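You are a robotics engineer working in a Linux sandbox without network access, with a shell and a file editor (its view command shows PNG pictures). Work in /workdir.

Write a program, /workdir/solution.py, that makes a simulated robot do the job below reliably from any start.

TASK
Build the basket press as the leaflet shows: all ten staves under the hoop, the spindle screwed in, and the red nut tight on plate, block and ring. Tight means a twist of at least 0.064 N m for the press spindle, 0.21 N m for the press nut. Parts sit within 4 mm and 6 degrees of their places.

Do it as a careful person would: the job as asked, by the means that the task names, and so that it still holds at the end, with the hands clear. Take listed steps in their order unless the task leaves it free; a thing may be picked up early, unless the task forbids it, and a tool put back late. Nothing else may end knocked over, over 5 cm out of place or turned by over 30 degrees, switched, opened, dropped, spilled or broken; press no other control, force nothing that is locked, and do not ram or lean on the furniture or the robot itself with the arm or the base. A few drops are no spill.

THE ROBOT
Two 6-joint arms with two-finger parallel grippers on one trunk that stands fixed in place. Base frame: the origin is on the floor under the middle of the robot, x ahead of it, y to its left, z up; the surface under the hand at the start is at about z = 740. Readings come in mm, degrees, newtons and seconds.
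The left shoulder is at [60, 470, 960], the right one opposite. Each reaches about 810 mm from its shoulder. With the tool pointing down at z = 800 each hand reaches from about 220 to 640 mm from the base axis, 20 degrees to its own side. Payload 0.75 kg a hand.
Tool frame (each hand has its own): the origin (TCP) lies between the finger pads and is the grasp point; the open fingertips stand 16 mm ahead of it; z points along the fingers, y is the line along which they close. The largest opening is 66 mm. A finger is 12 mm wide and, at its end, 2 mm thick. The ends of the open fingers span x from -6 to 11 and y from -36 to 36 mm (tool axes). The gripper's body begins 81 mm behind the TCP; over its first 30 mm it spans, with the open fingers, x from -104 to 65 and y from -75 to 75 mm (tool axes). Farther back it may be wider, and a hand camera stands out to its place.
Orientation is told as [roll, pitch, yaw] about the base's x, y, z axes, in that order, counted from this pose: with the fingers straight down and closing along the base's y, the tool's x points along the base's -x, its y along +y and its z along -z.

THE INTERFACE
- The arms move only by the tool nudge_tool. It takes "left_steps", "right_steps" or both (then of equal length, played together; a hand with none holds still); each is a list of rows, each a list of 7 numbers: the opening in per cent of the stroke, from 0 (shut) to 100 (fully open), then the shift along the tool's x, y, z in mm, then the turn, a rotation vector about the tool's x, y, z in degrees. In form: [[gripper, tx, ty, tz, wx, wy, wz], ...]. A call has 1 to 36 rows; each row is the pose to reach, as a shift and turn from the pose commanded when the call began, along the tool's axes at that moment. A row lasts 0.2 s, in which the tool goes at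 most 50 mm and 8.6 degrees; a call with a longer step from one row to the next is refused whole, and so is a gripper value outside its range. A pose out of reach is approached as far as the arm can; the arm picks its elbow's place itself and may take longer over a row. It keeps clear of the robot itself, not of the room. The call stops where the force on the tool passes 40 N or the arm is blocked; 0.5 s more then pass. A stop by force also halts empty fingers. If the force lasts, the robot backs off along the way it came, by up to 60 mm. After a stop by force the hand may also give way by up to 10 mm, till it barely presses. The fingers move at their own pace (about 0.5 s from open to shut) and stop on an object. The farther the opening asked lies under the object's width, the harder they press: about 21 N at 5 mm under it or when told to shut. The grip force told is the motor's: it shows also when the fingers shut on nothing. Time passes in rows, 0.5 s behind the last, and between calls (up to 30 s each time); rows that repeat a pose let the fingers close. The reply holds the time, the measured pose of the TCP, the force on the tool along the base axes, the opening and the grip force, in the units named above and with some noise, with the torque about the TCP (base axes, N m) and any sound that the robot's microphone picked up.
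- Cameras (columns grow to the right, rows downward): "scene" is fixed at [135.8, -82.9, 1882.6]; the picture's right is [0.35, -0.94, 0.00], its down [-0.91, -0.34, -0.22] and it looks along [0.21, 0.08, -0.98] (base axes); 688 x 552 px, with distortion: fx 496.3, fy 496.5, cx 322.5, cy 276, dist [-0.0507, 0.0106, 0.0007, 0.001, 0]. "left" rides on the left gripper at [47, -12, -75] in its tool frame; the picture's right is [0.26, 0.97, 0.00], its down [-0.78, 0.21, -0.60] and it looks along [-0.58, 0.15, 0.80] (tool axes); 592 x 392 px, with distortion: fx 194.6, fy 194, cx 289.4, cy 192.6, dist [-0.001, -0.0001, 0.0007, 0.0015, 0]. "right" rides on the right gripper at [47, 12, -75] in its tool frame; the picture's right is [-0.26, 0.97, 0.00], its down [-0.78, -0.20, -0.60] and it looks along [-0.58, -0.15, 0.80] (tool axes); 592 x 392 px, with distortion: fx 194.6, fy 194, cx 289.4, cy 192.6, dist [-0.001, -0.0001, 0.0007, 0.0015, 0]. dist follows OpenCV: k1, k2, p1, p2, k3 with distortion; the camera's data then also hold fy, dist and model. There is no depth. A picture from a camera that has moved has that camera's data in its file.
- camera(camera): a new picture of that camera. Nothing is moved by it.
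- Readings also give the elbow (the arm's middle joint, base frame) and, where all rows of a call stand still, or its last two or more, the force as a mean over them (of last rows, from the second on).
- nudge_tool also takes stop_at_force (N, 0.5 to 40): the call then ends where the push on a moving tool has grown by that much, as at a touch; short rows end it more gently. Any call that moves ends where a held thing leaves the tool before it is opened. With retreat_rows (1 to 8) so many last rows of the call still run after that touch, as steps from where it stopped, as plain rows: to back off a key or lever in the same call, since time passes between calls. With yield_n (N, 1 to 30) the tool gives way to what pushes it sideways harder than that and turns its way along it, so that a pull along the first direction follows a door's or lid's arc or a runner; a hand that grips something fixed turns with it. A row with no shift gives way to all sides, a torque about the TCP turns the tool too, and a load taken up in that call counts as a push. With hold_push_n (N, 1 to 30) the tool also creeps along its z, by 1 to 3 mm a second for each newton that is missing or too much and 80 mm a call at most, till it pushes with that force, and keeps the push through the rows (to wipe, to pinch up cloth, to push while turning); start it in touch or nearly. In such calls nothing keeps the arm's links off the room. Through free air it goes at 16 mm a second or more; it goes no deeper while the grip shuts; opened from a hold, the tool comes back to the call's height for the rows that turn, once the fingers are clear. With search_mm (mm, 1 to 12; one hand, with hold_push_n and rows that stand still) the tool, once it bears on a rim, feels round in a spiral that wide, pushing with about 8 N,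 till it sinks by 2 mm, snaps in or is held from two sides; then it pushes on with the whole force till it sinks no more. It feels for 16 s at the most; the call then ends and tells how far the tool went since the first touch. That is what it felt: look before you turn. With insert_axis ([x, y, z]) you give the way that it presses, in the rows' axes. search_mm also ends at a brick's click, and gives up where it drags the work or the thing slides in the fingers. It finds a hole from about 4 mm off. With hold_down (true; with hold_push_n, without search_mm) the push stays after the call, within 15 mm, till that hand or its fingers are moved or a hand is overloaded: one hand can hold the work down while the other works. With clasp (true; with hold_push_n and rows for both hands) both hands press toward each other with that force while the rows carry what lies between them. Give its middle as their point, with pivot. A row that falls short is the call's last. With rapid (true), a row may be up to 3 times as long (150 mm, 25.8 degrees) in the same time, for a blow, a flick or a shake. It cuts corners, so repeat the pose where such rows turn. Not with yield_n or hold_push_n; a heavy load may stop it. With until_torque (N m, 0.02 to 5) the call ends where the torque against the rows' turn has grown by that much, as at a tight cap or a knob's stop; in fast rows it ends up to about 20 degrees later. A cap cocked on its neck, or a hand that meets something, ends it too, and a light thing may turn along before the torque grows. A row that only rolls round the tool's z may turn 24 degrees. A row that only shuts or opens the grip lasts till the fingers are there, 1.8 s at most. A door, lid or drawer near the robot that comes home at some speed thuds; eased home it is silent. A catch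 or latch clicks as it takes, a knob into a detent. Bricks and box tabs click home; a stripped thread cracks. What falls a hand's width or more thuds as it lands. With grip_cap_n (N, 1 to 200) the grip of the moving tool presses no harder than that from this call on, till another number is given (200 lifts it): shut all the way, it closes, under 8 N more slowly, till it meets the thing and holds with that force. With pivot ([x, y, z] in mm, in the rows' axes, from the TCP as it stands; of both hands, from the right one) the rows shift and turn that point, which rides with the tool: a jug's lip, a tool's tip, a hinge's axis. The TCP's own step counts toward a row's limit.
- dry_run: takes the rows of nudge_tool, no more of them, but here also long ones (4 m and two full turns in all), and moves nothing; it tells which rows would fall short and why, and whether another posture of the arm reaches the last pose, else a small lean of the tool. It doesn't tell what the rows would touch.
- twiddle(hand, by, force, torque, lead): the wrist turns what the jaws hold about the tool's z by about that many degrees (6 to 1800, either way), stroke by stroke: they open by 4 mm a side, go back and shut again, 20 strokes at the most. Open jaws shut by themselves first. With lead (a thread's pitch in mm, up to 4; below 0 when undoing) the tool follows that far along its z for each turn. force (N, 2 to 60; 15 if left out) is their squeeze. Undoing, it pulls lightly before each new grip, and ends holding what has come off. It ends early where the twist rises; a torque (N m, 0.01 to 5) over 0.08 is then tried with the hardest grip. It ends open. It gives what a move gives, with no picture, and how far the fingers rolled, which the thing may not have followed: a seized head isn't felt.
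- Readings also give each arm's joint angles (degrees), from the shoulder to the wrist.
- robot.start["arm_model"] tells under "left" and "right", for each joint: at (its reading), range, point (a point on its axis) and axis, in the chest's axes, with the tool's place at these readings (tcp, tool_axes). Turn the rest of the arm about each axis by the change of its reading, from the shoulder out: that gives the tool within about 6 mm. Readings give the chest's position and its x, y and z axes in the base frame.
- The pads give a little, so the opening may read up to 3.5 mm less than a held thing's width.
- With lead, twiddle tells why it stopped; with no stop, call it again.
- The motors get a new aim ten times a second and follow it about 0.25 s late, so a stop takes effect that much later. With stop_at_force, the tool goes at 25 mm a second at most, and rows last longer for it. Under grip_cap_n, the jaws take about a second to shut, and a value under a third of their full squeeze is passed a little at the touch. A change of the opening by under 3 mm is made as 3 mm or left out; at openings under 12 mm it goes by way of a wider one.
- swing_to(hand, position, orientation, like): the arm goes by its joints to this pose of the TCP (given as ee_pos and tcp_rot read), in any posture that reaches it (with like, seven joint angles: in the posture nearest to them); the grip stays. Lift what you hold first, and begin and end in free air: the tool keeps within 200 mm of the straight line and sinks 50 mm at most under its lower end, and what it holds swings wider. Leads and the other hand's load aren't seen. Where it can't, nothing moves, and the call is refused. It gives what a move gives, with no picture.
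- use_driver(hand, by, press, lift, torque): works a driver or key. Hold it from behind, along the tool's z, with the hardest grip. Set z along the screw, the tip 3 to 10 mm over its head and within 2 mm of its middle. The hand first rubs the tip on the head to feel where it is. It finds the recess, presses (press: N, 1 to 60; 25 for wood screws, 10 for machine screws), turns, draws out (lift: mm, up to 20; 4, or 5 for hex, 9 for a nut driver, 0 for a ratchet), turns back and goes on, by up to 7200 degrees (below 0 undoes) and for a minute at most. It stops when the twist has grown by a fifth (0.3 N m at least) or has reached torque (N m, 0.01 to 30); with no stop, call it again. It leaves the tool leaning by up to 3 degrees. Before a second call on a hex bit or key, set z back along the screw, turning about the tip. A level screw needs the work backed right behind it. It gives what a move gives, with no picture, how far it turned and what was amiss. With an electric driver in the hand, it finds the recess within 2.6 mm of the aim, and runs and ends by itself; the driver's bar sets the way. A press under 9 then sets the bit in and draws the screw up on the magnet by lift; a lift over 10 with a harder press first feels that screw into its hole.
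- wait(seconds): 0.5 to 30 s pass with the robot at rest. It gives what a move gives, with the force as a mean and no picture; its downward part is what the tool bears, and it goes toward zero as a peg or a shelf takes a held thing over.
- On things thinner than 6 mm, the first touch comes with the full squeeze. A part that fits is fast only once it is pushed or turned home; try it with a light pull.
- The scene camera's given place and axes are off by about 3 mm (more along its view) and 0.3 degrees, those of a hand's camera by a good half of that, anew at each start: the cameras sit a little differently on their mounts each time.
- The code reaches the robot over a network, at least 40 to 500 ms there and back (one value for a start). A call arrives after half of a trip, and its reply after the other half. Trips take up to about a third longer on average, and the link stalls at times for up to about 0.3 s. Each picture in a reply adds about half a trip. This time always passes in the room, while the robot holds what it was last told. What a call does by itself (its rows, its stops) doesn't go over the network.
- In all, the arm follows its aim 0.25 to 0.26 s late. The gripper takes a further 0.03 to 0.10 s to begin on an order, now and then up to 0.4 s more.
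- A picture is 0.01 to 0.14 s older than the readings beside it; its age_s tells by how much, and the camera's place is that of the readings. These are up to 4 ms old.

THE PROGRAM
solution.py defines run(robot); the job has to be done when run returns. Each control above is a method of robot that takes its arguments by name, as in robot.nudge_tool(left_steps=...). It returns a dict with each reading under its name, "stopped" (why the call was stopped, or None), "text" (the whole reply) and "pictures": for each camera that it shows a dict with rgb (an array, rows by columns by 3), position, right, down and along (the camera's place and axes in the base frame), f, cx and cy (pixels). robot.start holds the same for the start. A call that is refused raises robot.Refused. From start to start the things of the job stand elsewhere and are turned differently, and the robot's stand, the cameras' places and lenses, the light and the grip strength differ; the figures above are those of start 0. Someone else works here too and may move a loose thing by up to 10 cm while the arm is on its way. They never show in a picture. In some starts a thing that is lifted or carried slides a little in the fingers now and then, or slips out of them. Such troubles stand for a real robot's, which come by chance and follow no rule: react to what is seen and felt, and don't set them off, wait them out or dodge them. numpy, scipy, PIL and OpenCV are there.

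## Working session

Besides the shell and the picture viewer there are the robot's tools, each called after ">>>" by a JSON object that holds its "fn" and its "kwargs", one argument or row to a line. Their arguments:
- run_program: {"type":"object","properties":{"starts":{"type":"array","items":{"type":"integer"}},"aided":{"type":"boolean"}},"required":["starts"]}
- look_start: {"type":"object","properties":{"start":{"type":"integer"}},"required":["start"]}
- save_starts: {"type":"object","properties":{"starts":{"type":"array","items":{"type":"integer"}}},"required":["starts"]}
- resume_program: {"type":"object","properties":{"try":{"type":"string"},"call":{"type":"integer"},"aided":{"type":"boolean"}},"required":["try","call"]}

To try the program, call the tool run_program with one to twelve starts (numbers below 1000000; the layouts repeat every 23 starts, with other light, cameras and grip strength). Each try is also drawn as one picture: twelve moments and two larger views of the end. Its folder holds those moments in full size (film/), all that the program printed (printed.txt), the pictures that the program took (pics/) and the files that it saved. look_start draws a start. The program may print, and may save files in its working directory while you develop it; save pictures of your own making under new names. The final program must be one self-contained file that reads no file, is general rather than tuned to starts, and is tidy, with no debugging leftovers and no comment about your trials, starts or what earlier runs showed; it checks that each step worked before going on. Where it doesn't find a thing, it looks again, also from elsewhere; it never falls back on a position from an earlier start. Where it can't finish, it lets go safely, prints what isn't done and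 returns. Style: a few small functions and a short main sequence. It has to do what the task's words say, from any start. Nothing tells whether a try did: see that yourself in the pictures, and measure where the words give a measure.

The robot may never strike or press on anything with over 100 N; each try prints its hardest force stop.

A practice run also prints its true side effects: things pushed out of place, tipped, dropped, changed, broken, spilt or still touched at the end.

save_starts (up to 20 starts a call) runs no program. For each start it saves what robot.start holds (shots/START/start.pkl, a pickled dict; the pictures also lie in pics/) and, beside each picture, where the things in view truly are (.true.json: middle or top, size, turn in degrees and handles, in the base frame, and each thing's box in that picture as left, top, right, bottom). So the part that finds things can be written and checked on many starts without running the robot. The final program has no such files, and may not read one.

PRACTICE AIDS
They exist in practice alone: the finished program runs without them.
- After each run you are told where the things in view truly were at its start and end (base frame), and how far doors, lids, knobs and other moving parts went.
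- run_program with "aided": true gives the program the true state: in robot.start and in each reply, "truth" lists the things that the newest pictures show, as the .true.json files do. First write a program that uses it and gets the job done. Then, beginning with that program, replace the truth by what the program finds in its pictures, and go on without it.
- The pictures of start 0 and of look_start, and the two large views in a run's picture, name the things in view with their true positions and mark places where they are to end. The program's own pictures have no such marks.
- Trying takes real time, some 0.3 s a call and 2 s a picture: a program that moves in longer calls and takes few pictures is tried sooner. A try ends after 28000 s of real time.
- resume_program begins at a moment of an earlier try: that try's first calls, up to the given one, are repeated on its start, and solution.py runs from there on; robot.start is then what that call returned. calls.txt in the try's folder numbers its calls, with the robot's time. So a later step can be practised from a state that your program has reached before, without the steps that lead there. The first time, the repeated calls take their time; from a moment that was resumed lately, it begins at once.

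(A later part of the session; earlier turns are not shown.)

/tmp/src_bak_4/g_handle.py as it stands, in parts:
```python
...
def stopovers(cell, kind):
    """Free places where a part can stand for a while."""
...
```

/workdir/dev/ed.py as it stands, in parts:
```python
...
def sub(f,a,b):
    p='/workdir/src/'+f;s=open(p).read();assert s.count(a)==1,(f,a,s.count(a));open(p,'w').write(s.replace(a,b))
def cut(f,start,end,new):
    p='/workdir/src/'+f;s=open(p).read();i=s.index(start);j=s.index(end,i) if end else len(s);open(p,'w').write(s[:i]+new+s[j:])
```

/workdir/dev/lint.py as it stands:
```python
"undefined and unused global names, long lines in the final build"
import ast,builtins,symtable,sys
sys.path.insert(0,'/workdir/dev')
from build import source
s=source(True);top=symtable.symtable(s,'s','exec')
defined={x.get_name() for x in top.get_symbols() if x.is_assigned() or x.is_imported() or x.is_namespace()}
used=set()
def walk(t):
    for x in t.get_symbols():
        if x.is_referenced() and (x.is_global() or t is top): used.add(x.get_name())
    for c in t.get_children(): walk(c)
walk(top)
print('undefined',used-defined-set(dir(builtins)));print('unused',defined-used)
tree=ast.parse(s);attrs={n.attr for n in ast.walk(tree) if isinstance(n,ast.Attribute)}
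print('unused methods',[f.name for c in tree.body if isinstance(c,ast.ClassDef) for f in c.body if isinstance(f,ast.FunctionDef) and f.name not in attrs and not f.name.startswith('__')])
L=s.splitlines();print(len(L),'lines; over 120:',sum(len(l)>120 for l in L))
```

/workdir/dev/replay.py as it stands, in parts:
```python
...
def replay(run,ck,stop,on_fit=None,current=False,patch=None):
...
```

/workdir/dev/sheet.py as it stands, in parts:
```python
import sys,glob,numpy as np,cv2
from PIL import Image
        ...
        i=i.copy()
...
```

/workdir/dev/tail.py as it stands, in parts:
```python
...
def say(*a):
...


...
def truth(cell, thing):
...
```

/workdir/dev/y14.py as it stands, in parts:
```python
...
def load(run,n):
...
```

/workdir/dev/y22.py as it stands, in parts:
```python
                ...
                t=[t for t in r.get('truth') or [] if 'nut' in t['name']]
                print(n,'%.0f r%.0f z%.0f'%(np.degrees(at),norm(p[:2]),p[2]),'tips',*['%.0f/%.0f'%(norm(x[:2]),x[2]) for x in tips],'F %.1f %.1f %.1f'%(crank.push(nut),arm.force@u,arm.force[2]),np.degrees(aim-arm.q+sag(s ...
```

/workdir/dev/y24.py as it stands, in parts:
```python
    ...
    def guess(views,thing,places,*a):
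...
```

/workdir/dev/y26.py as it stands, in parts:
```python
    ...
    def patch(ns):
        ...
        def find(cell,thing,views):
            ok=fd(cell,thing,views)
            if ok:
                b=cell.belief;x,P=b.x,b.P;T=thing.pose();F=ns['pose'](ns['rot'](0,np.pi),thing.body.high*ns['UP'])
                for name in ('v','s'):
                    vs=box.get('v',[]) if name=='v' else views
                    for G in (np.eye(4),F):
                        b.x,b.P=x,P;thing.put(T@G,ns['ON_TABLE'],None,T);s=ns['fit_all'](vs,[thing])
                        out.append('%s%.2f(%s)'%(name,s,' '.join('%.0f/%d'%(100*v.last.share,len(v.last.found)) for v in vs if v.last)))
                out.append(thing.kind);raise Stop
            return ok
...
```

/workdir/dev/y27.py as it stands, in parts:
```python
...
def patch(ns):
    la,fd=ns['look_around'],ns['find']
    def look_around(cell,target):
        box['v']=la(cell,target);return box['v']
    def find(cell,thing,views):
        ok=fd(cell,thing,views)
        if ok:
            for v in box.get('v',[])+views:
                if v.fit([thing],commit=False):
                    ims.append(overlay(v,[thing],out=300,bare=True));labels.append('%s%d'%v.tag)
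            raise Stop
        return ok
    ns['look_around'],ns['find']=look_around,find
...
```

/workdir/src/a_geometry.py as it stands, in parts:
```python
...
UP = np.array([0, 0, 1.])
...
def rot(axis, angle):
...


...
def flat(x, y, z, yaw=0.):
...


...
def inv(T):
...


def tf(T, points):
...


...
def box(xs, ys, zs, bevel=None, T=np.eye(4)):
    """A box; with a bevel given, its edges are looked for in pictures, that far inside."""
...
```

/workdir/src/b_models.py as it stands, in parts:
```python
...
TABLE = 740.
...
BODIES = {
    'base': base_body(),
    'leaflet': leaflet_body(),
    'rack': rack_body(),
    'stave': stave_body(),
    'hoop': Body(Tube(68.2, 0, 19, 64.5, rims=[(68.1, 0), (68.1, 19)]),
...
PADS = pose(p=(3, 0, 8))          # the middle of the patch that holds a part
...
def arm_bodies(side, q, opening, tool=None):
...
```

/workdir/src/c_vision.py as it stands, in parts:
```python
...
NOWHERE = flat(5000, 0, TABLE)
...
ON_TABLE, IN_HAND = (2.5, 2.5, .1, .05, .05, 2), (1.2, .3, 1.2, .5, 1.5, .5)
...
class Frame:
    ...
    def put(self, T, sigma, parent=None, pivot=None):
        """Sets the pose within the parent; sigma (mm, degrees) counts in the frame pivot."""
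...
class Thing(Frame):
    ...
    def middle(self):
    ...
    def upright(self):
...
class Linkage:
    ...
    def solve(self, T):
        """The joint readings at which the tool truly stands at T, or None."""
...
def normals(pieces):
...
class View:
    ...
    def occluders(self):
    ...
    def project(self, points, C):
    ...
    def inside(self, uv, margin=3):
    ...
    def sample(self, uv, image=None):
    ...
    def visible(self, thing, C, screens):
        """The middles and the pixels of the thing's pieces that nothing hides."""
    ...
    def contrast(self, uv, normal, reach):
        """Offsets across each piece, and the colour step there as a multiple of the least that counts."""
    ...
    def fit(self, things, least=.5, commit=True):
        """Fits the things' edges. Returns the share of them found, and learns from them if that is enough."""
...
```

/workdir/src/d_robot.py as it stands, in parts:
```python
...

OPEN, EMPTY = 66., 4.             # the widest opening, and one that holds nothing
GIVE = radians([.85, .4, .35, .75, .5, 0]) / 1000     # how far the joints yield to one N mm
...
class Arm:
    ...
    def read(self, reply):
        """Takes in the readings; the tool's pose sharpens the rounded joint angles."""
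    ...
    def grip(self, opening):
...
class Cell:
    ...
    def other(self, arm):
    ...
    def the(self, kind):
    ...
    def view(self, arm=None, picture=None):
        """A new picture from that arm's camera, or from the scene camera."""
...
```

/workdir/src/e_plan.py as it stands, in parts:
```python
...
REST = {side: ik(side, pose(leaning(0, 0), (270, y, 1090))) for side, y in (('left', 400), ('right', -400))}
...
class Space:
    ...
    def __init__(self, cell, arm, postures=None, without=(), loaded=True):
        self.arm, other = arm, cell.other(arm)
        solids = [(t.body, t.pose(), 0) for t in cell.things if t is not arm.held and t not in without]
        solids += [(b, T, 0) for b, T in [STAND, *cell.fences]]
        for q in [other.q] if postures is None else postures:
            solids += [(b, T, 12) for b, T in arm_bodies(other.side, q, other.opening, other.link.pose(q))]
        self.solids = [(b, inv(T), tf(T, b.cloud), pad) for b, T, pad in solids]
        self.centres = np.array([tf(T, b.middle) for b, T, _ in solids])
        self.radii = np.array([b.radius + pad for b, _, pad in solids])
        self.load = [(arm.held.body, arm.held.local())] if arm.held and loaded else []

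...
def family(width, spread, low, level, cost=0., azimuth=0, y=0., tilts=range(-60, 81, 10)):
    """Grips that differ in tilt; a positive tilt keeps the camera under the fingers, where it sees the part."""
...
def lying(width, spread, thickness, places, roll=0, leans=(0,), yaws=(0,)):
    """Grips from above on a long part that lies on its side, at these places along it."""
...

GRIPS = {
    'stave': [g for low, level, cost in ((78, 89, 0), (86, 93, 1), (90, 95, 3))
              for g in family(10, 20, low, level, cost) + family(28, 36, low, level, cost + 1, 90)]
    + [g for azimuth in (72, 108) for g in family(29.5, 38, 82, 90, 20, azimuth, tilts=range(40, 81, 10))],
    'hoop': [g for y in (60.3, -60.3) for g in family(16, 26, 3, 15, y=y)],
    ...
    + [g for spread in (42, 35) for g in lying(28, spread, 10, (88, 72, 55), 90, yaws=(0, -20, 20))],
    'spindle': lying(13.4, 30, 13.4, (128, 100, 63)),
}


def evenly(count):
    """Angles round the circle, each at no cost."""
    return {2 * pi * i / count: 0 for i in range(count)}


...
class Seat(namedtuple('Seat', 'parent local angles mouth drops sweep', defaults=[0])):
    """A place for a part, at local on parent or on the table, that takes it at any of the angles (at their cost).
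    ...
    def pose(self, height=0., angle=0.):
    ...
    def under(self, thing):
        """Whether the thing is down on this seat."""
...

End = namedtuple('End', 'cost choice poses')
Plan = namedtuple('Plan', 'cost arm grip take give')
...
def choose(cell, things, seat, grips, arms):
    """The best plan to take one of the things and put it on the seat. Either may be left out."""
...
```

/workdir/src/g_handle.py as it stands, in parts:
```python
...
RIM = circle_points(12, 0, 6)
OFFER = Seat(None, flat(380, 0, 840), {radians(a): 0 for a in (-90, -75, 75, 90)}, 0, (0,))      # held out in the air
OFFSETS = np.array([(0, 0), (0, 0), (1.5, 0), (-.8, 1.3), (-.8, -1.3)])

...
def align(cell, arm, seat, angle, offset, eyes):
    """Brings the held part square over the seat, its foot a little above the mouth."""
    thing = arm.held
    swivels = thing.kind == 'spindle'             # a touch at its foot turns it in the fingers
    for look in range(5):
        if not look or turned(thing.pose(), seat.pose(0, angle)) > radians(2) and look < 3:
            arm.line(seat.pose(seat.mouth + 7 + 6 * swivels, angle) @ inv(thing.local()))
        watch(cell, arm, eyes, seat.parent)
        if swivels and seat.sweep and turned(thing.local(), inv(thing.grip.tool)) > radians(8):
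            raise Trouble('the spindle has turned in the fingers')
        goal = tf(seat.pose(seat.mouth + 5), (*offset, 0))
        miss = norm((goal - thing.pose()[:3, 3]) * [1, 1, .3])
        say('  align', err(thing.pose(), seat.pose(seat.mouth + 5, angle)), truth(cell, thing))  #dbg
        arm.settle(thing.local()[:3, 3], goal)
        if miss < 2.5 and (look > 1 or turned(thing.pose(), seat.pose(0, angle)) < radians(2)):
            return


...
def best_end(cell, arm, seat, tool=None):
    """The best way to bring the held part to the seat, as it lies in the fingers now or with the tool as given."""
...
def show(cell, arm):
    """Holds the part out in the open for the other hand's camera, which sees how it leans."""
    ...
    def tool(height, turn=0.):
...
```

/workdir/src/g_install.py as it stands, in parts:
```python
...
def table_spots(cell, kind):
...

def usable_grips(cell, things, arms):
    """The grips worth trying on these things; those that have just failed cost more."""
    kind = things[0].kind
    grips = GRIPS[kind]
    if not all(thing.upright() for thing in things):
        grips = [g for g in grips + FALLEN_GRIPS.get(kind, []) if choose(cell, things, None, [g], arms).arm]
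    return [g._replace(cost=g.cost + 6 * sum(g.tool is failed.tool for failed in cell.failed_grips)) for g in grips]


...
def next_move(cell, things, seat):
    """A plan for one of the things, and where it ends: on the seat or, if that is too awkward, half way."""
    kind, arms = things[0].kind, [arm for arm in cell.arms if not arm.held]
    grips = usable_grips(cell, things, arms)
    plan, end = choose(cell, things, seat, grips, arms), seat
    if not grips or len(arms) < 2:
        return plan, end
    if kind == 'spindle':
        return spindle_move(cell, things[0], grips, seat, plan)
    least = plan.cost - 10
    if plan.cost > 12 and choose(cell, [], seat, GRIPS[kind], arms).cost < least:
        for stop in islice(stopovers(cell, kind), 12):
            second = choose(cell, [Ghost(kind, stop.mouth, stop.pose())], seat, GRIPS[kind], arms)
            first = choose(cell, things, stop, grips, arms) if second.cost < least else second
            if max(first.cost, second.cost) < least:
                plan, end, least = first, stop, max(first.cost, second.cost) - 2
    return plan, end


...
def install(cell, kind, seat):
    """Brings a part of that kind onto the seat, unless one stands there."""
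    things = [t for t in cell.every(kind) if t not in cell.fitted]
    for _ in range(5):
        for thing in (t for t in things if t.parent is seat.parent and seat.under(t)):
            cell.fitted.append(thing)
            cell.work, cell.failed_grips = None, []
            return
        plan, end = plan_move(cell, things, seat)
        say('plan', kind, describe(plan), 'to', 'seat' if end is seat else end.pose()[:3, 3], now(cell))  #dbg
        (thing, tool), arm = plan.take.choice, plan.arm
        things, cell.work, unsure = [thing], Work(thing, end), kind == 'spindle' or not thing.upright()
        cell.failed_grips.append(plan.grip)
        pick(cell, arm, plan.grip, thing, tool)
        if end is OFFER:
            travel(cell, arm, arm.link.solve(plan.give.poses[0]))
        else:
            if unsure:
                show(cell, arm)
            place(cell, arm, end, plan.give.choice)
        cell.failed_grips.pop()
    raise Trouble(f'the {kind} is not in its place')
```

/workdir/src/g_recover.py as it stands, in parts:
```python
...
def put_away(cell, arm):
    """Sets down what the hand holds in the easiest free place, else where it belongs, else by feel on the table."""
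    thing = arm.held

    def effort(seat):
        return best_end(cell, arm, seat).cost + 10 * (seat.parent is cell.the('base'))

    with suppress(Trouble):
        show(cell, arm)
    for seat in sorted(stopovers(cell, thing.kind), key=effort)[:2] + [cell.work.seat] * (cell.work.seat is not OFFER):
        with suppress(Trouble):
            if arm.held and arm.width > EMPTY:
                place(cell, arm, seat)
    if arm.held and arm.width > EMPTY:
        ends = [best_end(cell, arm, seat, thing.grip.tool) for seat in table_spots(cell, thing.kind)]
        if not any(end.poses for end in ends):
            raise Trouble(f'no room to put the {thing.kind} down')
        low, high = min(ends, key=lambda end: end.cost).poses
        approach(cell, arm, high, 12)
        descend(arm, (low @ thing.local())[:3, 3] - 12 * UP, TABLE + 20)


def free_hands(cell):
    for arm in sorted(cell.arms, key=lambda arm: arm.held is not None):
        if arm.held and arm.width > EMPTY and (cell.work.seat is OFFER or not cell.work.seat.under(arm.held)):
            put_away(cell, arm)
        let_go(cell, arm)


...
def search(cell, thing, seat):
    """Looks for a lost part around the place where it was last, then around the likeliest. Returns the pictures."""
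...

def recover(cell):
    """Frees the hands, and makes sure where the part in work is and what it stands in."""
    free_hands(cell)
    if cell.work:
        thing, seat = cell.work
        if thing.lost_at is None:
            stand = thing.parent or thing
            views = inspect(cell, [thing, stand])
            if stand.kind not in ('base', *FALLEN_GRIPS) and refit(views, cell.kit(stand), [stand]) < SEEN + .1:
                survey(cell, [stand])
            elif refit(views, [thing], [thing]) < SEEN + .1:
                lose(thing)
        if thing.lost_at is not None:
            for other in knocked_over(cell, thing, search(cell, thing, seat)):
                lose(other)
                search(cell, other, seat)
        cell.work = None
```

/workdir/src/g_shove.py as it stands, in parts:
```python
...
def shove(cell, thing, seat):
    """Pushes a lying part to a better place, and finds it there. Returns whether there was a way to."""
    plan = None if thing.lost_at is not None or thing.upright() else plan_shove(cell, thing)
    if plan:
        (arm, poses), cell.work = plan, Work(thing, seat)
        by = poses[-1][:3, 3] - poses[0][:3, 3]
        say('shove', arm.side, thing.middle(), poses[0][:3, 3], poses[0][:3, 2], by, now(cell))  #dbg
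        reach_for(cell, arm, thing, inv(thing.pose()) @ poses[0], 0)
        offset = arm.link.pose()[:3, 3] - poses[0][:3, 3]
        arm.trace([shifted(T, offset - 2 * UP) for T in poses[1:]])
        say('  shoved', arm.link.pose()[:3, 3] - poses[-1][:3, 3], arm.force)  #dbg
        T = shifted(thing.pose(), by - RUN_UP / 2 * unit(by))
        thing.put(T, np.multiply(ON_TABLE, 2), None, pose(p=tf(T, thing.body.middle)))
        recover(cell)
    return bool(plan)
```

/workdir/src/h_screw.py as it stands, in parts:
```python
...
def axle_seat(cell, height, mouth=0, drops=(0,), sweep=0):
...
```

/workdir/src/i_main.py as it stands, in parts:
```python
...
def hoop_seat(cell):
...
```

View /workdir/view/a.png

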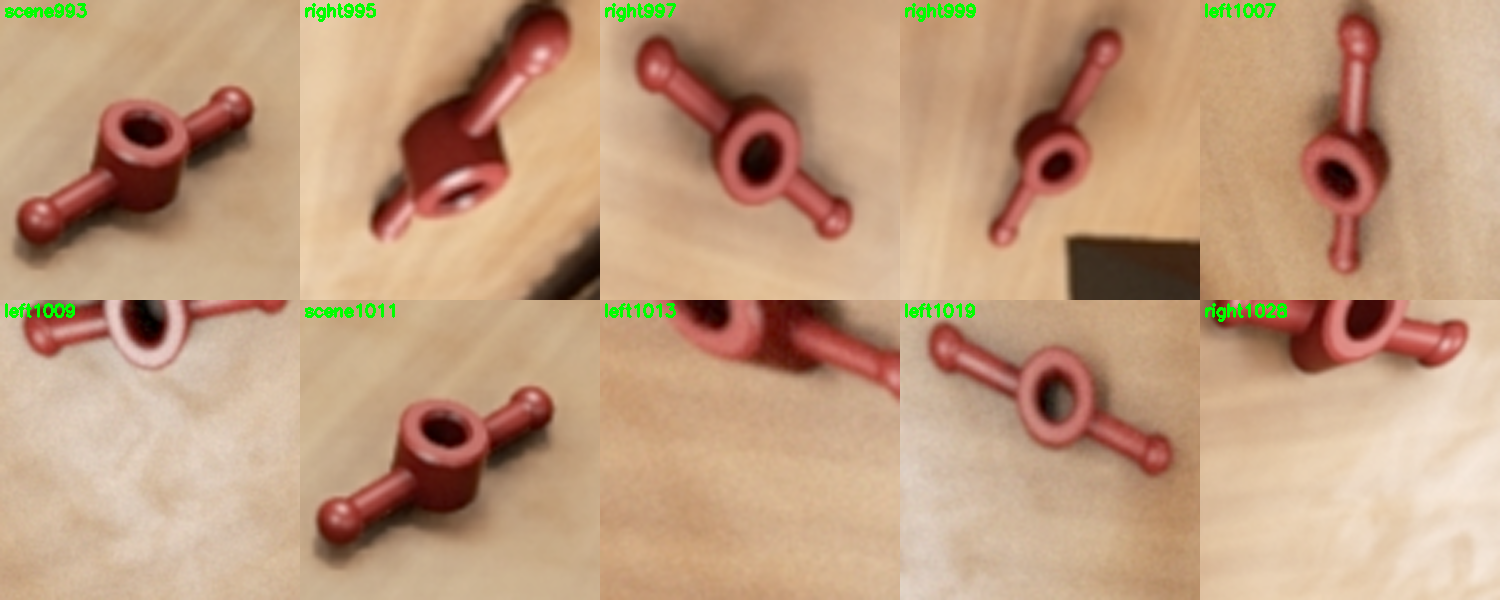

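```bash
cd /workdir; export OMP_NUM_THREADS=1 OPENBLAS_NUM_THREADS=1
cat > dev/y28.py <<'E'
"y28.py RUN:CALL...: cues for which way up the nut is"
from replay import *
import io,contextlib
for a in sys.argv[1:]:
    run,ck=a.split(':');ck=int(ck);box={};out=[]
    def patch(ns):
        la,fd=ns['look_around'],ns['find']
        def look_around(cell,target):
            box['v']=la(cell,target);return box['v']
        def find(cell,thing,views):
            ok=fd(cell,thing,views)
            if ok and thing.kind=='nut':
                g=type('g',(),ns);tf,inv,normals=ns['tf'],ns['inv'],ns['normals']
                b=cell.belief;x,P=b.x,b.P;T=thing.pose();F=ns['pose'](ns['rot'](0,np.pi),thing.body.high*ns['UP'])
                old=thing.body
                sym=ns['Body'](ns['Tube'](15,0,26,7,rims=[(14.7,.3),(14.7,25.7),(7,0),(7,26)]),*old.solids[1:])
                for name in ('v','s'):
                    vs=box.get('v',[]) if name=='v' else views
                    if not vs: continue
                    for G in (np.eye(4),F):
                        thing.body=sym
                        b.x,b.P=x,P;thing.put(T@G,ns['ON_TABLE'],None,T);s=ns['fit_all'](vs,[thing])
                        out.append('%s sym %.2f(%s)'%(name,s,' '.join('%.0f/%d'%(100*v.last.share,len(v.last.found)) for v in vs if v.last)))
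                    thing.body=old;b.x,b.P=x,P;thing.put(T,ns['ON_TABLE']);ns['fit_all'](vs,[thing],.3)
                    eyes=[(v,v.last.eye) for v in vs if v.fit([thing],commit=False)];rest=thing.rest
                    for G in (np.eye(4),F):
                        thing.rest=rest@G;tot=[]
                        for v,eye in eyes:
                            m,uv=v.visible(thing,eye,v.occluders());uv=uv[abs(tf(inv(thing.pose()),m)[:,0])>16]
                            if len(uv):
                                step=v.contrast(uv,normals(uv),1)[1][:,1:-1].max(1);tot.append(np.mean(step/(step+4)))
                        out.append('%s sharp %.2f %s'%(name,sum(tot),np.round(tot,2)))
                raise Stop
            return ok
        ns['look_around'],ns['find']=look_around,find
    with contextlib.redirect_stdout(io.StringIO()): replay(run,ck,ck+200,patch=patch)
    print(a,*out,sep='\n  ',flush=True)
E
python3 dev/y28.py 052_start94:989 047_start75:890 052_start95:0 052_start96:0 2>&1 | tail -40
```

```text
052_start94:989
  v sym 0.55(27/37 64/28 63/35 72/25 0/39 64/39 55/29)
  v sym 0.60(40/35 61/28 66/35 75/24 0/39 66/35 67/27)
  v sharp 3.39 [0.5 0.6 0.6 0.5 0.5 0.7]
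  v sharp 3.38 [0.6 0.5 0.6 0.5 0.6 0.6]
  s sym 0.51(27/37 61/18 62/42 69/26)
  s sym 0.59(46/35 72/18 74/42 54/24)
  s sharp 2.23 [0.6 0.6 0.6 0.5]
  s sharp 2.11 [0.5 0.5 0.6 0.5]
047_start75:890
  s sym 0.68(62/16 65/34 77/26 88/17)
  s sym 0.66(80/15 52/33 68/25 100/16)
  s sharp 2.66 [0.6 0.7 0.6 0.7]
  s sharp 2.25 [0.6 0.6 0.6 0.5]
052_start95:0
  s sym 0.64(58/33 71/28 91/11)
  s sym 0.61(53/32 75/28 73/11)
  s sharp 1.96 [0.7 0.6 0.6]
  s sharp 1.66 [0.5 0.6 0.6]
052_start96:0
  s sym 0.79(87/15 82/40 75/32 86/42)
  s sym 0.68(75/16 68/40 85/33 62/42)
  s sharp 2.85 [0.7 0.7 0.7 0.7]
  s sharp 2.27 [0.5 0.6 0.7 0.4]
```

```bash
cd /workdir; export OMP_NUM_THREADS=1 OPENBLAS_NUM_THREADS=1
cat > dev/y28.py <<'E'
"y28.py RUN:CALL...: cues for which way up the nut is"
from replay import *
import io,contextlib
for a in sys.argv[1:]:
    run,ck=a.split(':');ck=int(ck);box={};out=[]
    def patch(ns):
        la,fd=ns['look_around'],ns['find']
        def look_around(cell,target):
            box['v']=la(cell,target);return box['v']
        def find(cell,thing,views):
            ok=fd(cell,thing,views)
            if ok and thing.kind=='nut':
                tf,inv,normals=ns['tf'],ns['inv'],ns['normals']
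                b=cell.belief;x,P=b.x,b.P;T=thing.pose();F=ns['pose'](ns['rot'](0,np.pi),thing.body.high*ns['UP'])
                for name in ('v','s'):
                    vs=box.get('v',[]) if name=='v' else views
                    if not vs: continue
                    b.x,b.P=x,P;thing.put(T,ns['ON_TABLE']);ns['fit_all'](vs,[thing],.3)
                    eyes=[(v,v.last.eye) for v in vs if v.fit([thing],commit=False)];rest=thing.rest
                    for z in (17.5,21):
                      for G in (np.eye(4),F):
                        tot=[]
                        pts=tf(thing.pose()@G,[(s*r,0,z) for s in (1,-1) for r in range(22,50,3)])
                        for v,eye in eyes:
                            uv=v.project(pts,eye);c=v.sample(uv[None])[0];tot.append(np.mean(c[:,0]/c.sum(1)*v.inside(uv)))
                        out.append('%s z%.0f red %.2f %s'%(name,z,sum(tot),' '.join('%.2f'%t for t in tot)))
                raise Stop
            return ok
        ns['look_around'],ns['find']=look_around,find
    with contextlib.redirect_stdout(io.StringIO()): replay(run,ck,ck+200,patch=patch)
    print(a,*out,sep='\n  ',flush=True)
E
python3 dev/y28.py 052_start94:989 047_start75:890 052_start95:0 052_start96:0 2>&1 | tail -40
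```

```text
052_start94:989
  v z18 red 2.90 0.57 0.48 0.54 0.52 0.56 0.24
  v z18 red 3.25 0.75 0.63 0.55 0.56 0.50 0.25
  v z21 red 2.79 0.51 0.44 0.53 0.50 0.58 0.23
  v z21 red 3.37 0.71 0.71 0.55 0.62 0.52 0.27
  s z18 red 1.55 0.51 0.28 0.51 0.25
  s z18 red 1.88 0.69 0.29 0.51 0.40
  s z21 red 1.59 0.53 0.28 0.52 0.26
  s z21 red 2.07 0.76 0.30 0.51 0.49
047_start75:890
  s z18 red 1.78 0.51 0.48 0.52 0.27
  s z18 red 1.90 0.53 0.52 0.54 0.31
  s z21 red 1.74 0.51 0.48 0.51 0.24
  s z21 red 1.97 0.53 0.55 0.54 0.35
052_start95:0
  s z18 red 1.55 0.52 0.50 0.53
  s z18 red 1.58 0.51 0.53 0.55
  s z21 red 1.52 0.50 0.50 0.52
  s z21 red 1.55 0.45 0.55 0.55
052_start96:0
  s z18 red 2.04 0.54 0.52 0.50 0.48
  s z18 red 2.28 0.55 0.61 0.50 0.62
  s z21 red 1.99 0.50 0.51 0.51 0.47
  s z21 red 1.90 0.44 0.49 0.51 0.46
```

```bash
cd /workdir; export OMP_NUM_THREADS=1 OPENBLAS_NUM_THREADS=1
python3 - <<'E'
s=open('dev/y28.py').read()
a=s.index("                    for z in (17.5,21):");b=s.index("                raise Stop")
s=s[:a]+"""                    for G in (np.eye(4),F):
                        tot=[]
                        cl=np.vstack([s.cloud for s in thing.body.solids[1:]]);pts=tf(thing.pose()@G,cl)
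                        for v,eye in eyes:
                            uv=v.project(pts,eye);c=v.sample(uv[None])[0]
                            if v.inside(uv).all(): tot.append(np.mean(c[:,0]>1.5*c[:,1]))
                        out.append('%s red %.2f %s'%(name,np.mean(tot),' '.join('%.2f'%t for t in tot)))
"""+s[b:]
open('dev/y28.py','w').write(s)
E
python3 dev/y28.py 052_start94:989 047_start75:890 052_start95:0 052_start96:0 052_start98:0 052_start99:0 2>&1 | tail -40
```

```text
052_start94:989
  v red 0.75 0.77 0.59 0.84 0.76 0.77
  v red 0.85 0.78 0.86 0.85 0.87 0.88
  s red 0.74 0.74
  s red 0.84 0.84 0.84
047_start75:890
  s red 0.78 0.82 0.67 0.84
  s red 0.80 0.81 0.75 0.84
052_start95:0
  s red 0.91 0.91 0.87 0.95
  s red 0.85 0.71 0.89 0.95
052_start96:0
  s red 0.79 0.79 0.85 0.87 0.64
  s red 0.70 0.59 0.78 0.91 0.53
052_start98:0
  s red 0.70 0.83 0.43 0.87 0.65
  s red 0.68 0.77 0.50 0.83 0.63
052_start99:0
  s red 0.79 0.73 0.82 0.86 0.75
  s red 0.66 0.55 0.65 0.86 0.59
```

```bash
cd /workdir; export OMP_NUM_THREADS=1 OPENBLAS_NUM_THREADS=1
cat dev/ed.py dev/x_slip.py; cat dev/build.py; python3 - <<'E'
import pickle,numpy as np
for r in ('052_start95','052_start96','052_start98','052_start99','052_start92'):
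    log=pickle.load(open(f'/workdir/runs/{r}/log.pkl','rb'))
    w=[e[3][s+'_gripper_width'] for e in log if 'left_gripper_width' in e[3] for s in ('left','right')]
    w=np.array(w);print(r,np.unique(w[w<6],return_counts=True))
E
```

```text
import re
def sub(f,a,b):
    p='/workdir/src/'+f;s=open(p).read();assert s.count(a)==1,(f,a,s.count(a));open(p,'w').write(s.replace(a,b))
def cut(f,start,end,new):
    p='/workdir/src/'+f;s=open(p).read();i=s.index(start);j=s.index(end,i) if end else len(s);open(p,'w').write(s[:i]+new+s[j:])
SLIP = {'left': None, 'rng': None, 'done': [], 'P': dict(stave=.3, other=.75)}
_close_on, _nudge = close_on, Cell.nudge


def close_on(arm, grip, name):
    _close_on(arm, grip, name)
    if SLIP['rng'] is None:
        SLIP['rng'] = np.random.default_rng(int(abs(arm.q.sum()) * 1e5))
    rng, SLIP['left'] = SLIP['rng'], None
    if sys._getframe(1).f_code.co_name == 'pick' and arm.cell.work.thing.upright():
        if rng.random() < (SLIP['P']['stave'] if name == 'stave' else SLIP['P'].get(name, SLIP['P']['other']) * (name not in SLIP['done'])):
            SLIP['left'] = int(rng.integers(10, 38))


def nudge(self, side, rows):
    arm = next(a for a in self.arms if a.side == side)
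    callers = [f.name for f in traceback.extract_stack()]
    if SLIP['left'] is None or not arm.held or rows[0][0] > 0 or 'lower' in callers:
        return _nudge(self, side, rows)
    if SLIP['left'] >= len(rows):
        SLIP['left'] -= len(rows)
        return _nudge(self, side, rows)
    k, SLIP['left'] = SLIP['left'], None
    SLIP['done'].append(arm.held.kind)
    rows = (rows + rows[-1:] * 4)[:min(k, 28) + 4]
    rows = rows[:-4] + [[min((arm.width + 7) / .66, 100), *r[1:]] for r in rows[-4:]] + [[0, *rows[-1][1:]]] * 3
    reply = dict(_nudge(self, side, rows), stopped='injected slip')
    say('INJECT', arm.held.kind, arm.held.middle(), arm.width)
    return reply


Cell.nudge = nudge
"build.py [final | RUN CALL] ; env EXTRA=file appended"
import glob,sys,re,os
def source(final=False,resume=None):
    s='\n\n'.join(open(f).read() for f in sorted(glob.glob('/workdir/src/*.py')))
    if final: return ''.join(l for l in s.splitlines(True) if not l.rstrip().endswith('#dbg'))
    s+=open('/workdir/dev/tail.py').read().replace('RESUME = None','RESUME = %r'%(resume,))
    return s+('\n\n'+open(os.environ['EXTRA']).read() if os.environ.get('EXTRA') else '')
if __name__=='__main__':
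    a=sys.argv[1:]
    s=source(a==['final'],(a[0],int(a[1])) if len(a)==2 else None);compile(s,'solution.py','exec')
    open('/workdir/solution.py','w').write(s);print(len(s.splitlines()),'lines')
052_start95 (array([0.]), array([127]))
052_start96 (array([0.]), array([123]))
052_start98 (array([0.]), array([123]))
052_start99 (array([0.]), array([123]))
052_start92 (array([0.]), array([131]))
```

```bash
cd /workdir; export OMP_NUM_THREADS=1 OPENBLAS_NUM_THREADS=1
cp -r src /tmp/src_bak_12
python3 - <<'E'
import sys;sys.path.insert(0,'dev')
from ed import *
sub('d_robot.py',"OPEN, EMPTY = 66., 4.             #","OPEN, EMPTY = 66., 1.2            #")
sub('e_plan.py',"""

GRIPS = {
    'stave'""",'''

def overturned(kind):
    """The pose of a part that stands on its head."""
    return pose(rot(0, pi), BODIES[kind].high * UP)


def from_below(kind, grips, x=0.):
    """These grips, shifted by x, on a part that stands on its head."""
    return [grip._replace(tool=overturned(kind) @ flat(x, 0, 0) @ grip.tool) for grip in grips]


GRIPS = {
    'stave\'''')
sub('e_plan.py',"""    'spindle': lying(13.4, 30, 13.4, (128, 100, 63)),
}
""","""    'spindle': lying(13.4, 30, 13.4, (128, 100, 63)),
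}
OVERTURNED_GRIPS = {
    'hoop': from_below('hoop', [g for y in (66.3, -66.3) for g in family(5, 16, 7, 13, y=y, tilts=range(-20, 41, 10))]),
    'nut': from_below('nut', family(10, 24, 4, 8.5, tilts=(-10, 0, 10)), -28),
}
""")
sub('e_plan.py',"""End = namedtuple('End'""",'''class Offer(Seat):
    """A place in the air where one hand holds a part out for the other."""


End = namedtuple('End\'''')
sub('g_handle.py',"""OFFER = Seat(None, flat(380, 0, 840), {radians(a): 0 for a in (-90, -75, 75, 90)}, 0, (0,))      # held out in the air
""","""OFFER = Offer(None, flat(380, 0, 840), {radians(a): 0 for a in (-90, -75, 75, 90)}, 0, (0,))
SIDEWAYS = [Offer(None, pose(rot(0, a), (360, 0, 920)), evenly(24), 0, (0,)) for a in (pi / 2, -pi / 2)]
""")
sub('g_install.py',"""    grips = GRIPS[kind]
    if not all""","""    grips = OVERTURNED_GRIPS[kind] if on_its_head(things[0]) else GRIPS[kind]
    if not all""")
sub('g_install.py',"""def usable_grips(""",'''def on_its_head(thing):
    return thing.kind in OVERTURNED_GRIPS and thing.pose()[2, 2] < -.9


def usable_grips(''')
sub('g_install.py',"""    plan, end = choose(cell, things, seat, grips, arms), seat
    if not grips or len(arms) < 2:
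        return plan, end
""","""    if on_its_head(things[0]):
        return min(((choose(cell, things, end, grips, arms), end) for end in SIDEWAYS), key=lambda move: move[0].cost)
    plan, end = choose(cell, things, seat, grips, arms), seat
    if not grips or kind == 'spindle' and len(arms) < 2:
        return plan, end
""")
sub('g_install.py',"choose(cell, [], seat, GRIPS[kind], arms).cost < least","choose(cell, [], seat, GRIPS[kind], cell.arms).cost < least")
sub('g_install.py',"stop.pose())], seat, GRIPS[kind], arms)","stop.pose())], seat, GRIPS[kind], cell.arms)")
sub('g_install.py',"        if end is OFFER:\n","        if isinstance(end, Offer):\n")
sub('g_shove.py',"thing.lost_at is not None or thing.upright() else","thing.parent or thing.lost_at is not None or thing.upright() else")
E
cat > dev/y29.py <<'E'
from y14 import *
import time
for run,n in (('052_start94',989),):
  for kind,seat in (('nut',lambda c:axle_seat(c,132.5,3.5,(0,),23)),('hoop',hoop_seat)):
    for xy in ((330,200,.3),(400,-150,1.5),(300,30,2.3),(480,-300,.8),(520,280,2.8)):
        cell=load(run,n)
        for arm in cell.arms: arm.link.q=REST[arm.side].copy();arm.opening=arm.width=OPEN;arm.held=None
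        t=cell.the(kind);t.lost_at=None;cell.failed_grips=[]
        if kind=='hoop':
            cell.things=[x for x in cell.things if x.kind not in ('nut','ring','block','plate','spindle')]
        t.put(flat(xy[0],xy[1],TABLE,xy[2])@overturned(kind),ON_TABLE);t.depth=0
        t0=time.time();plan,end=next_move(cell,[t],seat(cell))
        print(kind,xy,'first %.1f'%plan.cost,plan.arm and (plan.arm.side,np.round(plan.give.poses[0][:3,2],2),'%.1f %.1f %.1f'%(plan.grip.cost,plan.take.cost,plan.give.cost)),end=' | ')
        if not plan.arm: print();continue
        arm=plan.arm;arm.link.q=arm.link.solve(plan.give.poses[0]);arm.held=t;arm.opening=0;arm.width=plan.grip.width;t.grip=plan.grip
        t.put(inv(plan.grip.tool),IN_HAND,arm.link,PADS)
        p2,e2=next_move(cell,[t],seat(cell))
        print('second %.1f'%p2.cost,p2.arm and (np.round(p2.take.poses[0][:3,2],2),'%.1f %.1f %.1f'%(p2.grip.cost,p2.take.cost,p2.give.cost)),'seat' if e2.parent else e2.pose()[:3,3],'%.1fs'%(time.time()-t0))
E
cat dev/lib.py | head -40; cd dev; python3 y29.py
```

```text
import glob,sys,pickle,json
for f in sorted(glob.glob('/workdir/src/*.py')): exec(compile(open(f).read(),f,'exec'),globals())
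exec(compile(open('/workdir/dev/tail.py').read(),'/workdir/dev/tail.py','exec'),globals())
np.set_printoptions(suppress=True,linewidth=200,precision=2)
from sheet import sheet
def paint(rgb,polys,scale=3,box=None,gamma=.7,dots=None):
    im=((rgb/255.)**gamma*255).astype(np.uint8);x0,y0,x1,y1=box or (0,0,im.shape[1],im.shape[0])
    im=cv2.resize(im[y0:y1,x0:x1],None,fx=scale,fy=scale,interpolation=cv2.INTER_CUBIC)
    f=lambda uv:(((np.clip(uv,-3000,3000)-[x0,y0]+.5)*scale-.5)*16).astype(np.int32)
    for c,ls in polys:
        for uv in ls: cv2.polylines(im,[f(uv)],False,c,1,cv2.LINE_AA,4)
    for c,ps in dots or []:
        for p in f(np.array(ps).reshape(-1,2)): cv2.circle(im,(int(p[0]),int(p[1])),14,c,-1,cv2.LINE_AA,4)
    return im
nut (330, 200, 0.3) first 5.6 ('left', array([-0.12, -0.98, -0.12]), '0.2 3.1 2.3') | second 60.0 None seat 0.9s
nut (400, -150, 1.5) first 5.5 ('right', array([-0.15,  0.98, -0.09]), '0.2 3.1 2.2') | second 60.0 None seat 1.0s
nut (300, 30, 2.3) first 5.5 ('left', array([-0.12, -0.98, -0.12]), '0.2 3.1 2.3') | second 60.0 None seat 1.0s
nut (480, -300, 0.8) first 5.5 ('right', array([-0.15,  0.98, -0.09]), '0.2 3.1 2.2') | second 60.0 None seat 0.8s
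nut (520, 280, 2.8) first 60.0 None | 
hoop (330, 200, 0.3) first 6.3 ('left', array([-0.13, -0.87, -0.48]), '0.2 5.0 1.1') | second 20.0 (array([ 0.13,  0.87, -0.48]), '0.2 9.5 10.3') seat 56.9s
hoop (400, -150, 1.5) first 6.3 ('right', array([-0.13,  0.87, -0.48]), '0.2 5.1 1.1') | second 10.2 (array([ 0.09, -0.94, -0.33]), '0.0 7.1 3.0') [300.   0. 740.] 51.6s
hoop (300, 30, 2.3) first 6.3 ('left', array([-0.13, -0.87, -0.48]), '0.2 5.0 1.1') | second 20.0 (array([ 0.13,  0.87, -0.48]), '0.2 9.5 10.3') seat 60.8s
hoop (480, -300, 0.8) first 6.3 ('right', array([-0.13,  0.87, -0.48]), '0.2 5.1 1.1') | second 10.2 (array([ 0.09, -0.94, -0.33]), '0.0 7.1 3.0') [300.   0. 740.] 47.0s
hoop (520, 280, 2.8) first 60.0 None | 
```

```bash
cd /workdir; export OMP_NUM_THREADS=1 OPENBLAS_NUM_THREADS=1
python3 - <<'E'
import sys;sys.path.insert(0,'dev')
from ed import *
sub('e_plan.py',"""        for q in [other.q] if postures is None else postures:
            solids += [(b, T, 12) for b, T in arm_bodies(other.side, q, other.opening, other.link.pose(q))]
""","""        pads = 4 if other.held else 12, 12, 12, 12        # the part in the other hand shows where its fingers are
        for q in [other.q] if postures is None else postures:
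            bodies = arm_bodies(other.side, q, other.opening or other.width, other.link.pose(q))
            solids += [(*body, pad) for body, pad in zip(bodies, pads)]
""")
E
sed -i "s/,('hoop',hoop_seat)):/,):/" dev/y29.py; cd dev; python3 y29.py
cat > y30.py <<'E'
from y14 import *
cell=load('052_start94',989)
for arm in cell.arms: arm.link.q=REST[arm.side].copy();arm.opening=arm.width=OPEN;arm.held=None
print([(t.kind,t.pose()[:2,3].round()) for t in cell.things if t.parent is None])
cell.things=[t for t in cell.things if t.kind in('base','nut','leaflet','hoop')]
for kind in ('nut','hoop'):
  t=cell.the(kind);t.lost_at=None;cell.failed_grips=[]
  for x in (620,540,460,380,300):
    row=[]
    for y in (350,250,150,0,-150,-250,-350):
        c=[]
        for yaw in (0,1.5)[:2 if kind=='nut' else 1]:
            t.put(flat(x,y,TABLE,yaw)@overturned(kind),ON_TABLE);t.depth=0
            c.append('%2.0f'%choose(cell,[t],None,OVERTURNED_GRIPS[kind],cell.arms).cost)
        row.append('/'.join(c))
    print(kind,x,*row)
  t.put(NOWHERE,ON_TABLE)
E
python3 y30.py
```

```text
nut (330, 200, 0.3) first 5.6 ('left', array([-0.12, -0.98, -0.12]), '0.2 3.1 2.3') | second 9.8 (array([-0.45,  0.77, -0.45]), '0.6 8.8 0.3') seat 1.8s
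nut (400, -150, 1.5) first 5.5 ('right', array([-0.15,  0.98, -0.09]), '0.2 3.1 2.2') | second 60.0 None seat 0.7s
nut (300, 30, 2.3) first 5.5 ('left', array([-0.12, -0.98, -0.12]), '0.2 3.1 2.3') | second 9.8 (array([-0.45,  0.77, -0.45]), '0.6 8.8 0.3') seat 1.9s
nut (480, -300, 0.8) first 5.5 ('right', array([-0.15,  0.98, -0.09]), '0.2 3.1 2.2') | second 60.0 None seat 0.7s
nut (520, 280, 2.8) first 60.0 None | 
[('base', array([531.,  28.])), ('leaflet', array([706.,  53.])), ('rack', array([524., 280.])), ('holder', array([ 568., -362.]))]
nut 620  3/ 6  4/14 60/60 60/60 20/60  4/10  3/ 5
nut 540  3/ 3  3/ 3 60/60 60/60  3/ 4  3/ 3  3/ 3
nut 460  3/ 3  3/ 3  3/ 3 60/60  3/ 3  3/ 3  4/ 3
nut 380  4/ 3  3/ 3  3/ 3  3/ 3  3/ 3  4/ 3  4/ 3
nut 300  5/ 3  4/ 3  3/ 3  3/ 3  3/ 3  4/ 4  6/ 4
hoop 620  5  5  5 60  5  5  5
hoop 540  5  5  5 60  5  5  5
hoop 460  5  5  5  5  5  5  5
hoop 380  5  5  5  5  5  5  5
hoop 300  5  5  5  5  5  5  5
```

```bash
cd /workdir/dev; export OMP_NUM_THREADS=1 OPENBLAS_NUM_THREADS=1
cat > y31.py <<'E'
from y14 import *
cell=load('052_start94',989)
for kind,seat in (('nut',axle_seat(cell,132.5,3.5,(0,),23)),):
 t=cell.the(kind);t.lost_at=None;cell.failed_grips=[];t.depth=0
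 for k,offer in enumerate(SIDEWAYS):
  for ang in range(0,360,30):
    out=[]
    for grip in OVERTURNED_GRIPS[kind]:
        for arm in cell.arms: arm.link.q=REST[arm.side].copy();arm.opening=arm.width=OPEN;arm.held=None
        t.put(NOWHERE,ON_TABLE)
        plan=choose(cell,[],offer._replace(angles={radians(ang):0}),[grip],cell.arms)
        if not plan.arm: out.append('   -   ');continue
        arm=plan.arm;arm.link.q=arm.link.solve(plan.give.poses[0]);arm.held=t;arm.opening=0;arm.width=grip.width;t.grip=grip
        t.put(inv(grip.tool),IN_HAND,arm.link,PADS);o=cell.other(arm)
        out.append('%s %.0f/%.0f/%.0f'%(arm.side[0],plan.cost,choose(cell,[t],None,GRIPS[kind],[o]).cost,choose(cell,[t],seat,GRIPS[kind],[o]).cost))
    print(k,ang,*out,sep='\t')
E
python3 y31.py
```

```text
0	0	l 6/60/60	l 4/60/60	l 15/60/60
0	30	l 6/10/10	l 4/9/9	l 17/8/9
0	60	l 6/5/6	l 4/5/6	l 10/5/6
0	90	l 7/2/2	l 6/2/2	l 9/1/2
0	120	   -   	   -   	   -   
0	150	l 8/60/60	l 7/60/60	   -   
0	180	l 9/60/60	l 4/60/60	   -   
0	210	l 9/60/60	l 4/60/60	l 3/60/60
0	240	l 7/11/60	l 4/8/8	l 3/5/6
0	270	l 7/4/4	l 4/3/3	l 3/2/2
0	300	l 7/60/60	l 4/11/60	l 3/8/60
0	330	l 6/60/60	l 4/60/60	l 6/60/60
1	0	r 6/60/60	r 5/60/60	   -   
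1	30	r 7/60/60	r 4/60/60	r 11/60/60
1	60	r 7/19/22	r 4/10/10	r 4/7/7
1	90	r 7/4/4	r 4/3/3	r 3/2/2
1	120	r 8/11/15	r 4/8/8	r 2/5/6
1	150	r 8/60/60	r 4/60/60	r 2/60/60
1	180	r 7/60/60	r 4/60/60	r 2/60/60
1	210	r 7/60/60	r 6/60/60	r 9/10/13
1	240	   -   	   -   	   -   
1	270	r 6/2/2	r 7/2/2	r 11/1/2
1	300	r 6/5/5	r 4/5/5	r 7/5/5
1	330	r 6/10/10	r 4/9/9	r 17/8/9
```

```bash
cd /workdir/dev; export OMP_NUM_THREADS=1 OPENBLAS_NUM_THREADS=1
cat > y31.py <<'E'
from y14 import *
cell=load('052_start94',989)
cell.things=[x for x in cell.things if x.kind not in ('nut','ring','block','plate','spindle')]
for kind,seat in (('hoop',hoop_seat(cell)),):
 t=cell.the(kind);t.lost_at=None;cell.failed_grips=[];t.depth=0
 for k,offer in enumerate(SIDEWAYS):
  for ang in range(0,360,90):
    out=[]
    for grip in [OVERTURNED_GRIPS[kind][i] for i in (2,4,9,11)]:
        for arm in cell.arms: arm.link.q=REST[arm.side].copy();arm.opening=arm.width=OPEN;arm.held=None
        t.put(NOWHERE,ON_TABLE)
        plan=choose(cell,[],offer._replace(angles={radians(ang):0}),[grip],cell.arms)
        if not plan.arm: out.append('   -   ');continue
        arm=plan.arm;arm.link.q=arm.link.solve(plan.give.poses[0]);arm.held=t;arm.opening=0;arm.width=grip.width;t.grip=grip
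        t.put(inv(grip.tool),IN_HAND,arm.link,PADS);o=cell.other(arm)
        out.append('%s %.0f/%.0f/%.0f'%(arm.side[0],plan.cost,choose(cell,[t],None,GRIPS[kind],[o]).cost,choose(cell,[t],seat,GRIPS[kind],[o]).cost))
    print(k,ang,*out,sep='\t',flush=True)
E
timeout 550 python3 y31.py
```

```text
0	0	l 4/6/20	   -   	l 4/6/20	   -   
0	90	l 4/8/20	   -   	l 12/6/60	   -   
0	180	l 4/6/20	l 2/6/20	l 4/6/20	l 3/6/20
0	270	l 4/6/60	l 3/6/60	l 3/8/20	l 2/8/20
1	0	r 4/6/9	   -   	r 4/6/9	   -   
1	90	r 4/7/60	r 2/7/60	r 6/6/9	r 3/6/9
1	180	r 4/6/9	r 3/6/9	r 4/6/9	r 2/6/9
1	270	r 13/6/9	   -   	r 3/7/60	r 5/7/60
```

```bash
cd /workdir; export OMP_NUM_THREADS=1 OPENBLAS_NUM_THREADS=1
python3 - <<'E'
import sys;sys.path.insert(0,'dev')
from ed import *
cut('e_plan.py',"def from_below(","GRIPS = {\n    'stave'",'''def from_below(kind, x, grips):
    """These grips, at x off the axis of a part that stands on its head."""
    return [grip._replace(tool=overturned(kind) @ flat(x, 0, 0) @ grip.tool) for grip in grips]


''')
cut('e_plan.py',"OVERTURNED_GRIPS = {","\n\ndef evenly","""OVERTURNED_GRIPS = {
    'hoop': from_below('hoop', 66.3, [g for a in (90, -90) for g in family(5, 16, 7, 13, 0, a, tilts=(0, 15, 30))]),
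    'nut': from_below('nut', -28, family(10, 24, 4, 8.5, tilts=(-10, 0, 10))),
}
""")
sub('g_handle.py',"(360, 0, 920)), evenly(24), 0, (0,)) for a in (pi / 2, -pi / 2)]","(360, 0, 920)), {pi / 2: 0, -pi / 2: 0}, 0, (0,)) for a in (pi / 2, -pi / 2)]")
sub('g_recover.py',"""    thing = arm.held

    def effort(seat):
        return best_end(cell, arm, seat).cost + 10 * (seat.parent is cell.the('base'))

    with suppress(Trouble):
        show(cell, arm)
    for seat in sorted(stopovers(cell, thing.kind), key=effort)[:2] + [cell.work.seat] * (cell.work.seat is not OFFER):
""","""    thing, own = arm.held, [] if isinstance(cell.work.seat, Offer) else [cell.work.seat]

    def effort(seat):
        return best_end(cell, arm, seat).cost + 10 * (seat.parent is cell.the('base'))

    with suppress(Trouble):
        show(cell, arm)
    for seat in sorted(stopovers(cell, thing.kind), key=effort)[:2] + own:
""")
sub('g_recover.py',"""        ends = [best_end(cell, arm, seat, thing.grip.tool) for seat in table_spots(cell, thing.kind)]
""","""        tool = overturned(thing.kind) @ thing.grip.tool if thing.grip.tool[2, 2] > .8 else thing.grip.tool
        ends = [best_end(cell, arm, seat, tool) for seat in table_spots(cell, thing.kind)]
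""")
sub('g_recover.py',"""        if arm.held and arm.width > EMPTY and (cell.work.seat is OFFER or not cell.work.seat.under(arm.held)):
            put_away(cell, arm)
""","""        if arm.held and arm.width > EMPTY and (isinstance(cell.work.seat, Offer) or not cell.work.seat.under(arm.held)):
            put_away(cell, arm)
""")
sub('g_recover.py',"""def recover(cell):""",'''def redness(views, points):
    """The share of these points that are red in the pictures."""
    colours = np.vstack([view.sample(view.project(points, view.last.eye)[None])[0] for view in views])
    return np.mean(colours[:, 0] > 1.4 * colours[:, 1])


def tell_sides(cell, thing):
    """Finds out which way up a part stands: a hoop by its inner edges, a nut by the height of its wings."""
    views, over = look_around(cell, thing.middle()), overturned(thing.kind)
    if thing.kind == 'hoop':
        guess(views, thing, [(thing.pose() @ turn, ON_TABLE) for turn in (np.eye(4), over)], 1)
    elif views := [view for view in views if view.fit([thing], .3)]:
        wings = thing.body.cloud[abs(thing.body.cloud[:, 0]) > 18]
        say('  red', *['%.2f/%.2f' % tuple(redness([v], tf(thing.pose() @ F, wings)) for F in (np.eye(4), over)) for v in views])  #dbg
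        if redness(views, tf(thing.pose() @ over, wings)) > redness(views, tf(thing.pose(), wings)) + .02:
            thing.put(thing.pose() @ over, ON_TABLE)
    say('  side up', thing.kind, thing.pose()[2, 2], truth(cell, thing))  #dbg


def recover(cell):''')
sub('g_recover.py',"""                search(cell, other, seat)
        cell.work = None""","""                search(cell, other, seat)
        if thing.kind in OVERTURNED_GRIPS and thing.parent is None:
            tell_sides(cell, thing)
        cell.work = None""")
E
cat dev/tail.py | head -120; python3 dev/lint.py
```

```text
# ================================================================ development only
import pickle, sys, types, time, os, traceback
np.set_printoptions(suppress=True, linewidth=200, precision=1)
RESUME = None
OUT, LOG = [], []


def say(*a):
    if not OUT:
        OUT.append(open('o.txt', 'w'))
    print('%4d' % LOG[0].n if LOG else '', *a, file=OUT[0], flush=True)


def err(A, B):
    E = inv(B) @ A
    return np.r_[E[:3, 3], np.degrees(rotvec(E[:3, :3]))]


def now(cell):
    return 't=%.0f cpu=%.0f' % (cell.robot.time, time.process_time())


def truth(cell, thing):
    name = dict(ring='thrust', holder='spindle', rack='stave holder', stave='oak').get(thing.kind, thing.kind)
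    c = tf(thing.pose(), thing.body.middle)
    found = [t for t in cell.robot.truth if name in t['name']]
    if not found:
        return ''
    t = min(found, key=lambda t: norm(t['centre'] - c))
    return 'TRUE %s yaw %.0f tilt %s (mine %s)' % (np.array(t['centre']), t['yaw'], t['tilt'], c - t['centre'])


def describe(p):
    if p.arm is None:
        return 'NONE'
    R = p.grip.tool
    text = '%s%.0f/w%.0f/t%.0f/z%.0f' % (p.arm.side[0].upper(), p.cost, p.grip.width, np.degrees(np.arctan2(-R[2, 0], -R[2, 2])), R[2, 3])
    return text + ('/d%d' % p.give.choice[1] if p.give and p.give.choice else '')


def register():
    module = sys.modules['prog'] = types.ModuleType('prog')
    for k, v in list(globals().items()):
        if isinstance(v, type) and v.__module__.split('.')[0] not in ('scipy', 'numpy', 'itertools', 'functools', 'collections', 'contextlib'):
            v.__module__ = 'prog'
            setattr(module, k, v)


def mark(cell, undone=None):
    if undone is not None:
        cell.undone = undone
    robot, cell.robot = cell.robot, None
    register()
    pickle.dump(cell, open('ck%04d.pkl' % robot.n, 'wb'))
    cell.robot = robot
    robot.save()
    return now(cell)


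def resumed(cell, undone):
    if RESUME:
        register()
        robot, cell = cell.robot, pickle.load(open('/workdir/runs/%s/ck%04d.pkl' % RESUME, 'rb'))
        cell.robot, robot.n, undone = robot, RESUME[1], cell.undone
        for thing in cell.things:
            thing.body = BODIES[thing.kind]
        for arm in cell.arms:
            if arm.held and not getattr(arm.held, 'grip', None):
                arm.held.grip = cell.failed_grips[-1]
        cell.mended = not cell.work
    return cell, undone


class Log:
    def __init__(s, robot):
        s.robot, s.start, s.Refused, s.n, s.time, s.truth = robot, dict(robot.start), robot.Refused, 0, 0, []
        if RESUME:
            s.start = pickle.load(open('/workdir/runs/%s/start.pkl' % RESUME[0], 'rb'))
        pickle.dump(s.start, open('start.pkl', 'wb'))
        s.log = []

    def __getattr__(s, name):
        def call(**k):
            try:
                r = getattr(s.robot, name)(**k)
            except s.robot.Refused as e:
                s.log.append((s.n, name, k, {'refused': str(e)}))
                say('REFUSED', name, e)
                raise
            s.n += 1
            s.time, s.truth = r.get('time', s.time), r.get('truth') or s.truth
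            for cam, p in r.get('pictures', {}).items():
                p['tag'] = (cam, s.n)
            s.log.append((s.n, name, k, {**r, 'pictures': {c: {**p, 'rgb': None} for c, p in r.get('pictures', {}).items()}}))
            odd = [l for l in r.get('text', '').split('\n') if l and not l.startswith(('left', 'right', 'time', 'chest', 'taken', 'stops so far'))]
            if odd or r.get('stopped'):
                say('  REPLY', name, r.get('stopped'), [l for l in odd if l != r.get('stopped')])
            return r
        return call

    def save(s):
        pickle.dump(s.log, open('log.pkl', 'wb'))


job = run


def run(robot):
    LOG[:] = [Log(robot)]
    try:
        job(LOG[0])
    except Exception:
        say(traceback.format_exc())
        raise
    finally:
        say('END t=%.0f cpu=%.0f' % (LOG[0].time, time.process_time()))
        LOG[0].save()
undefined set()
unused {'run'}
unused methods []
2420 lines; over 120: 0
```

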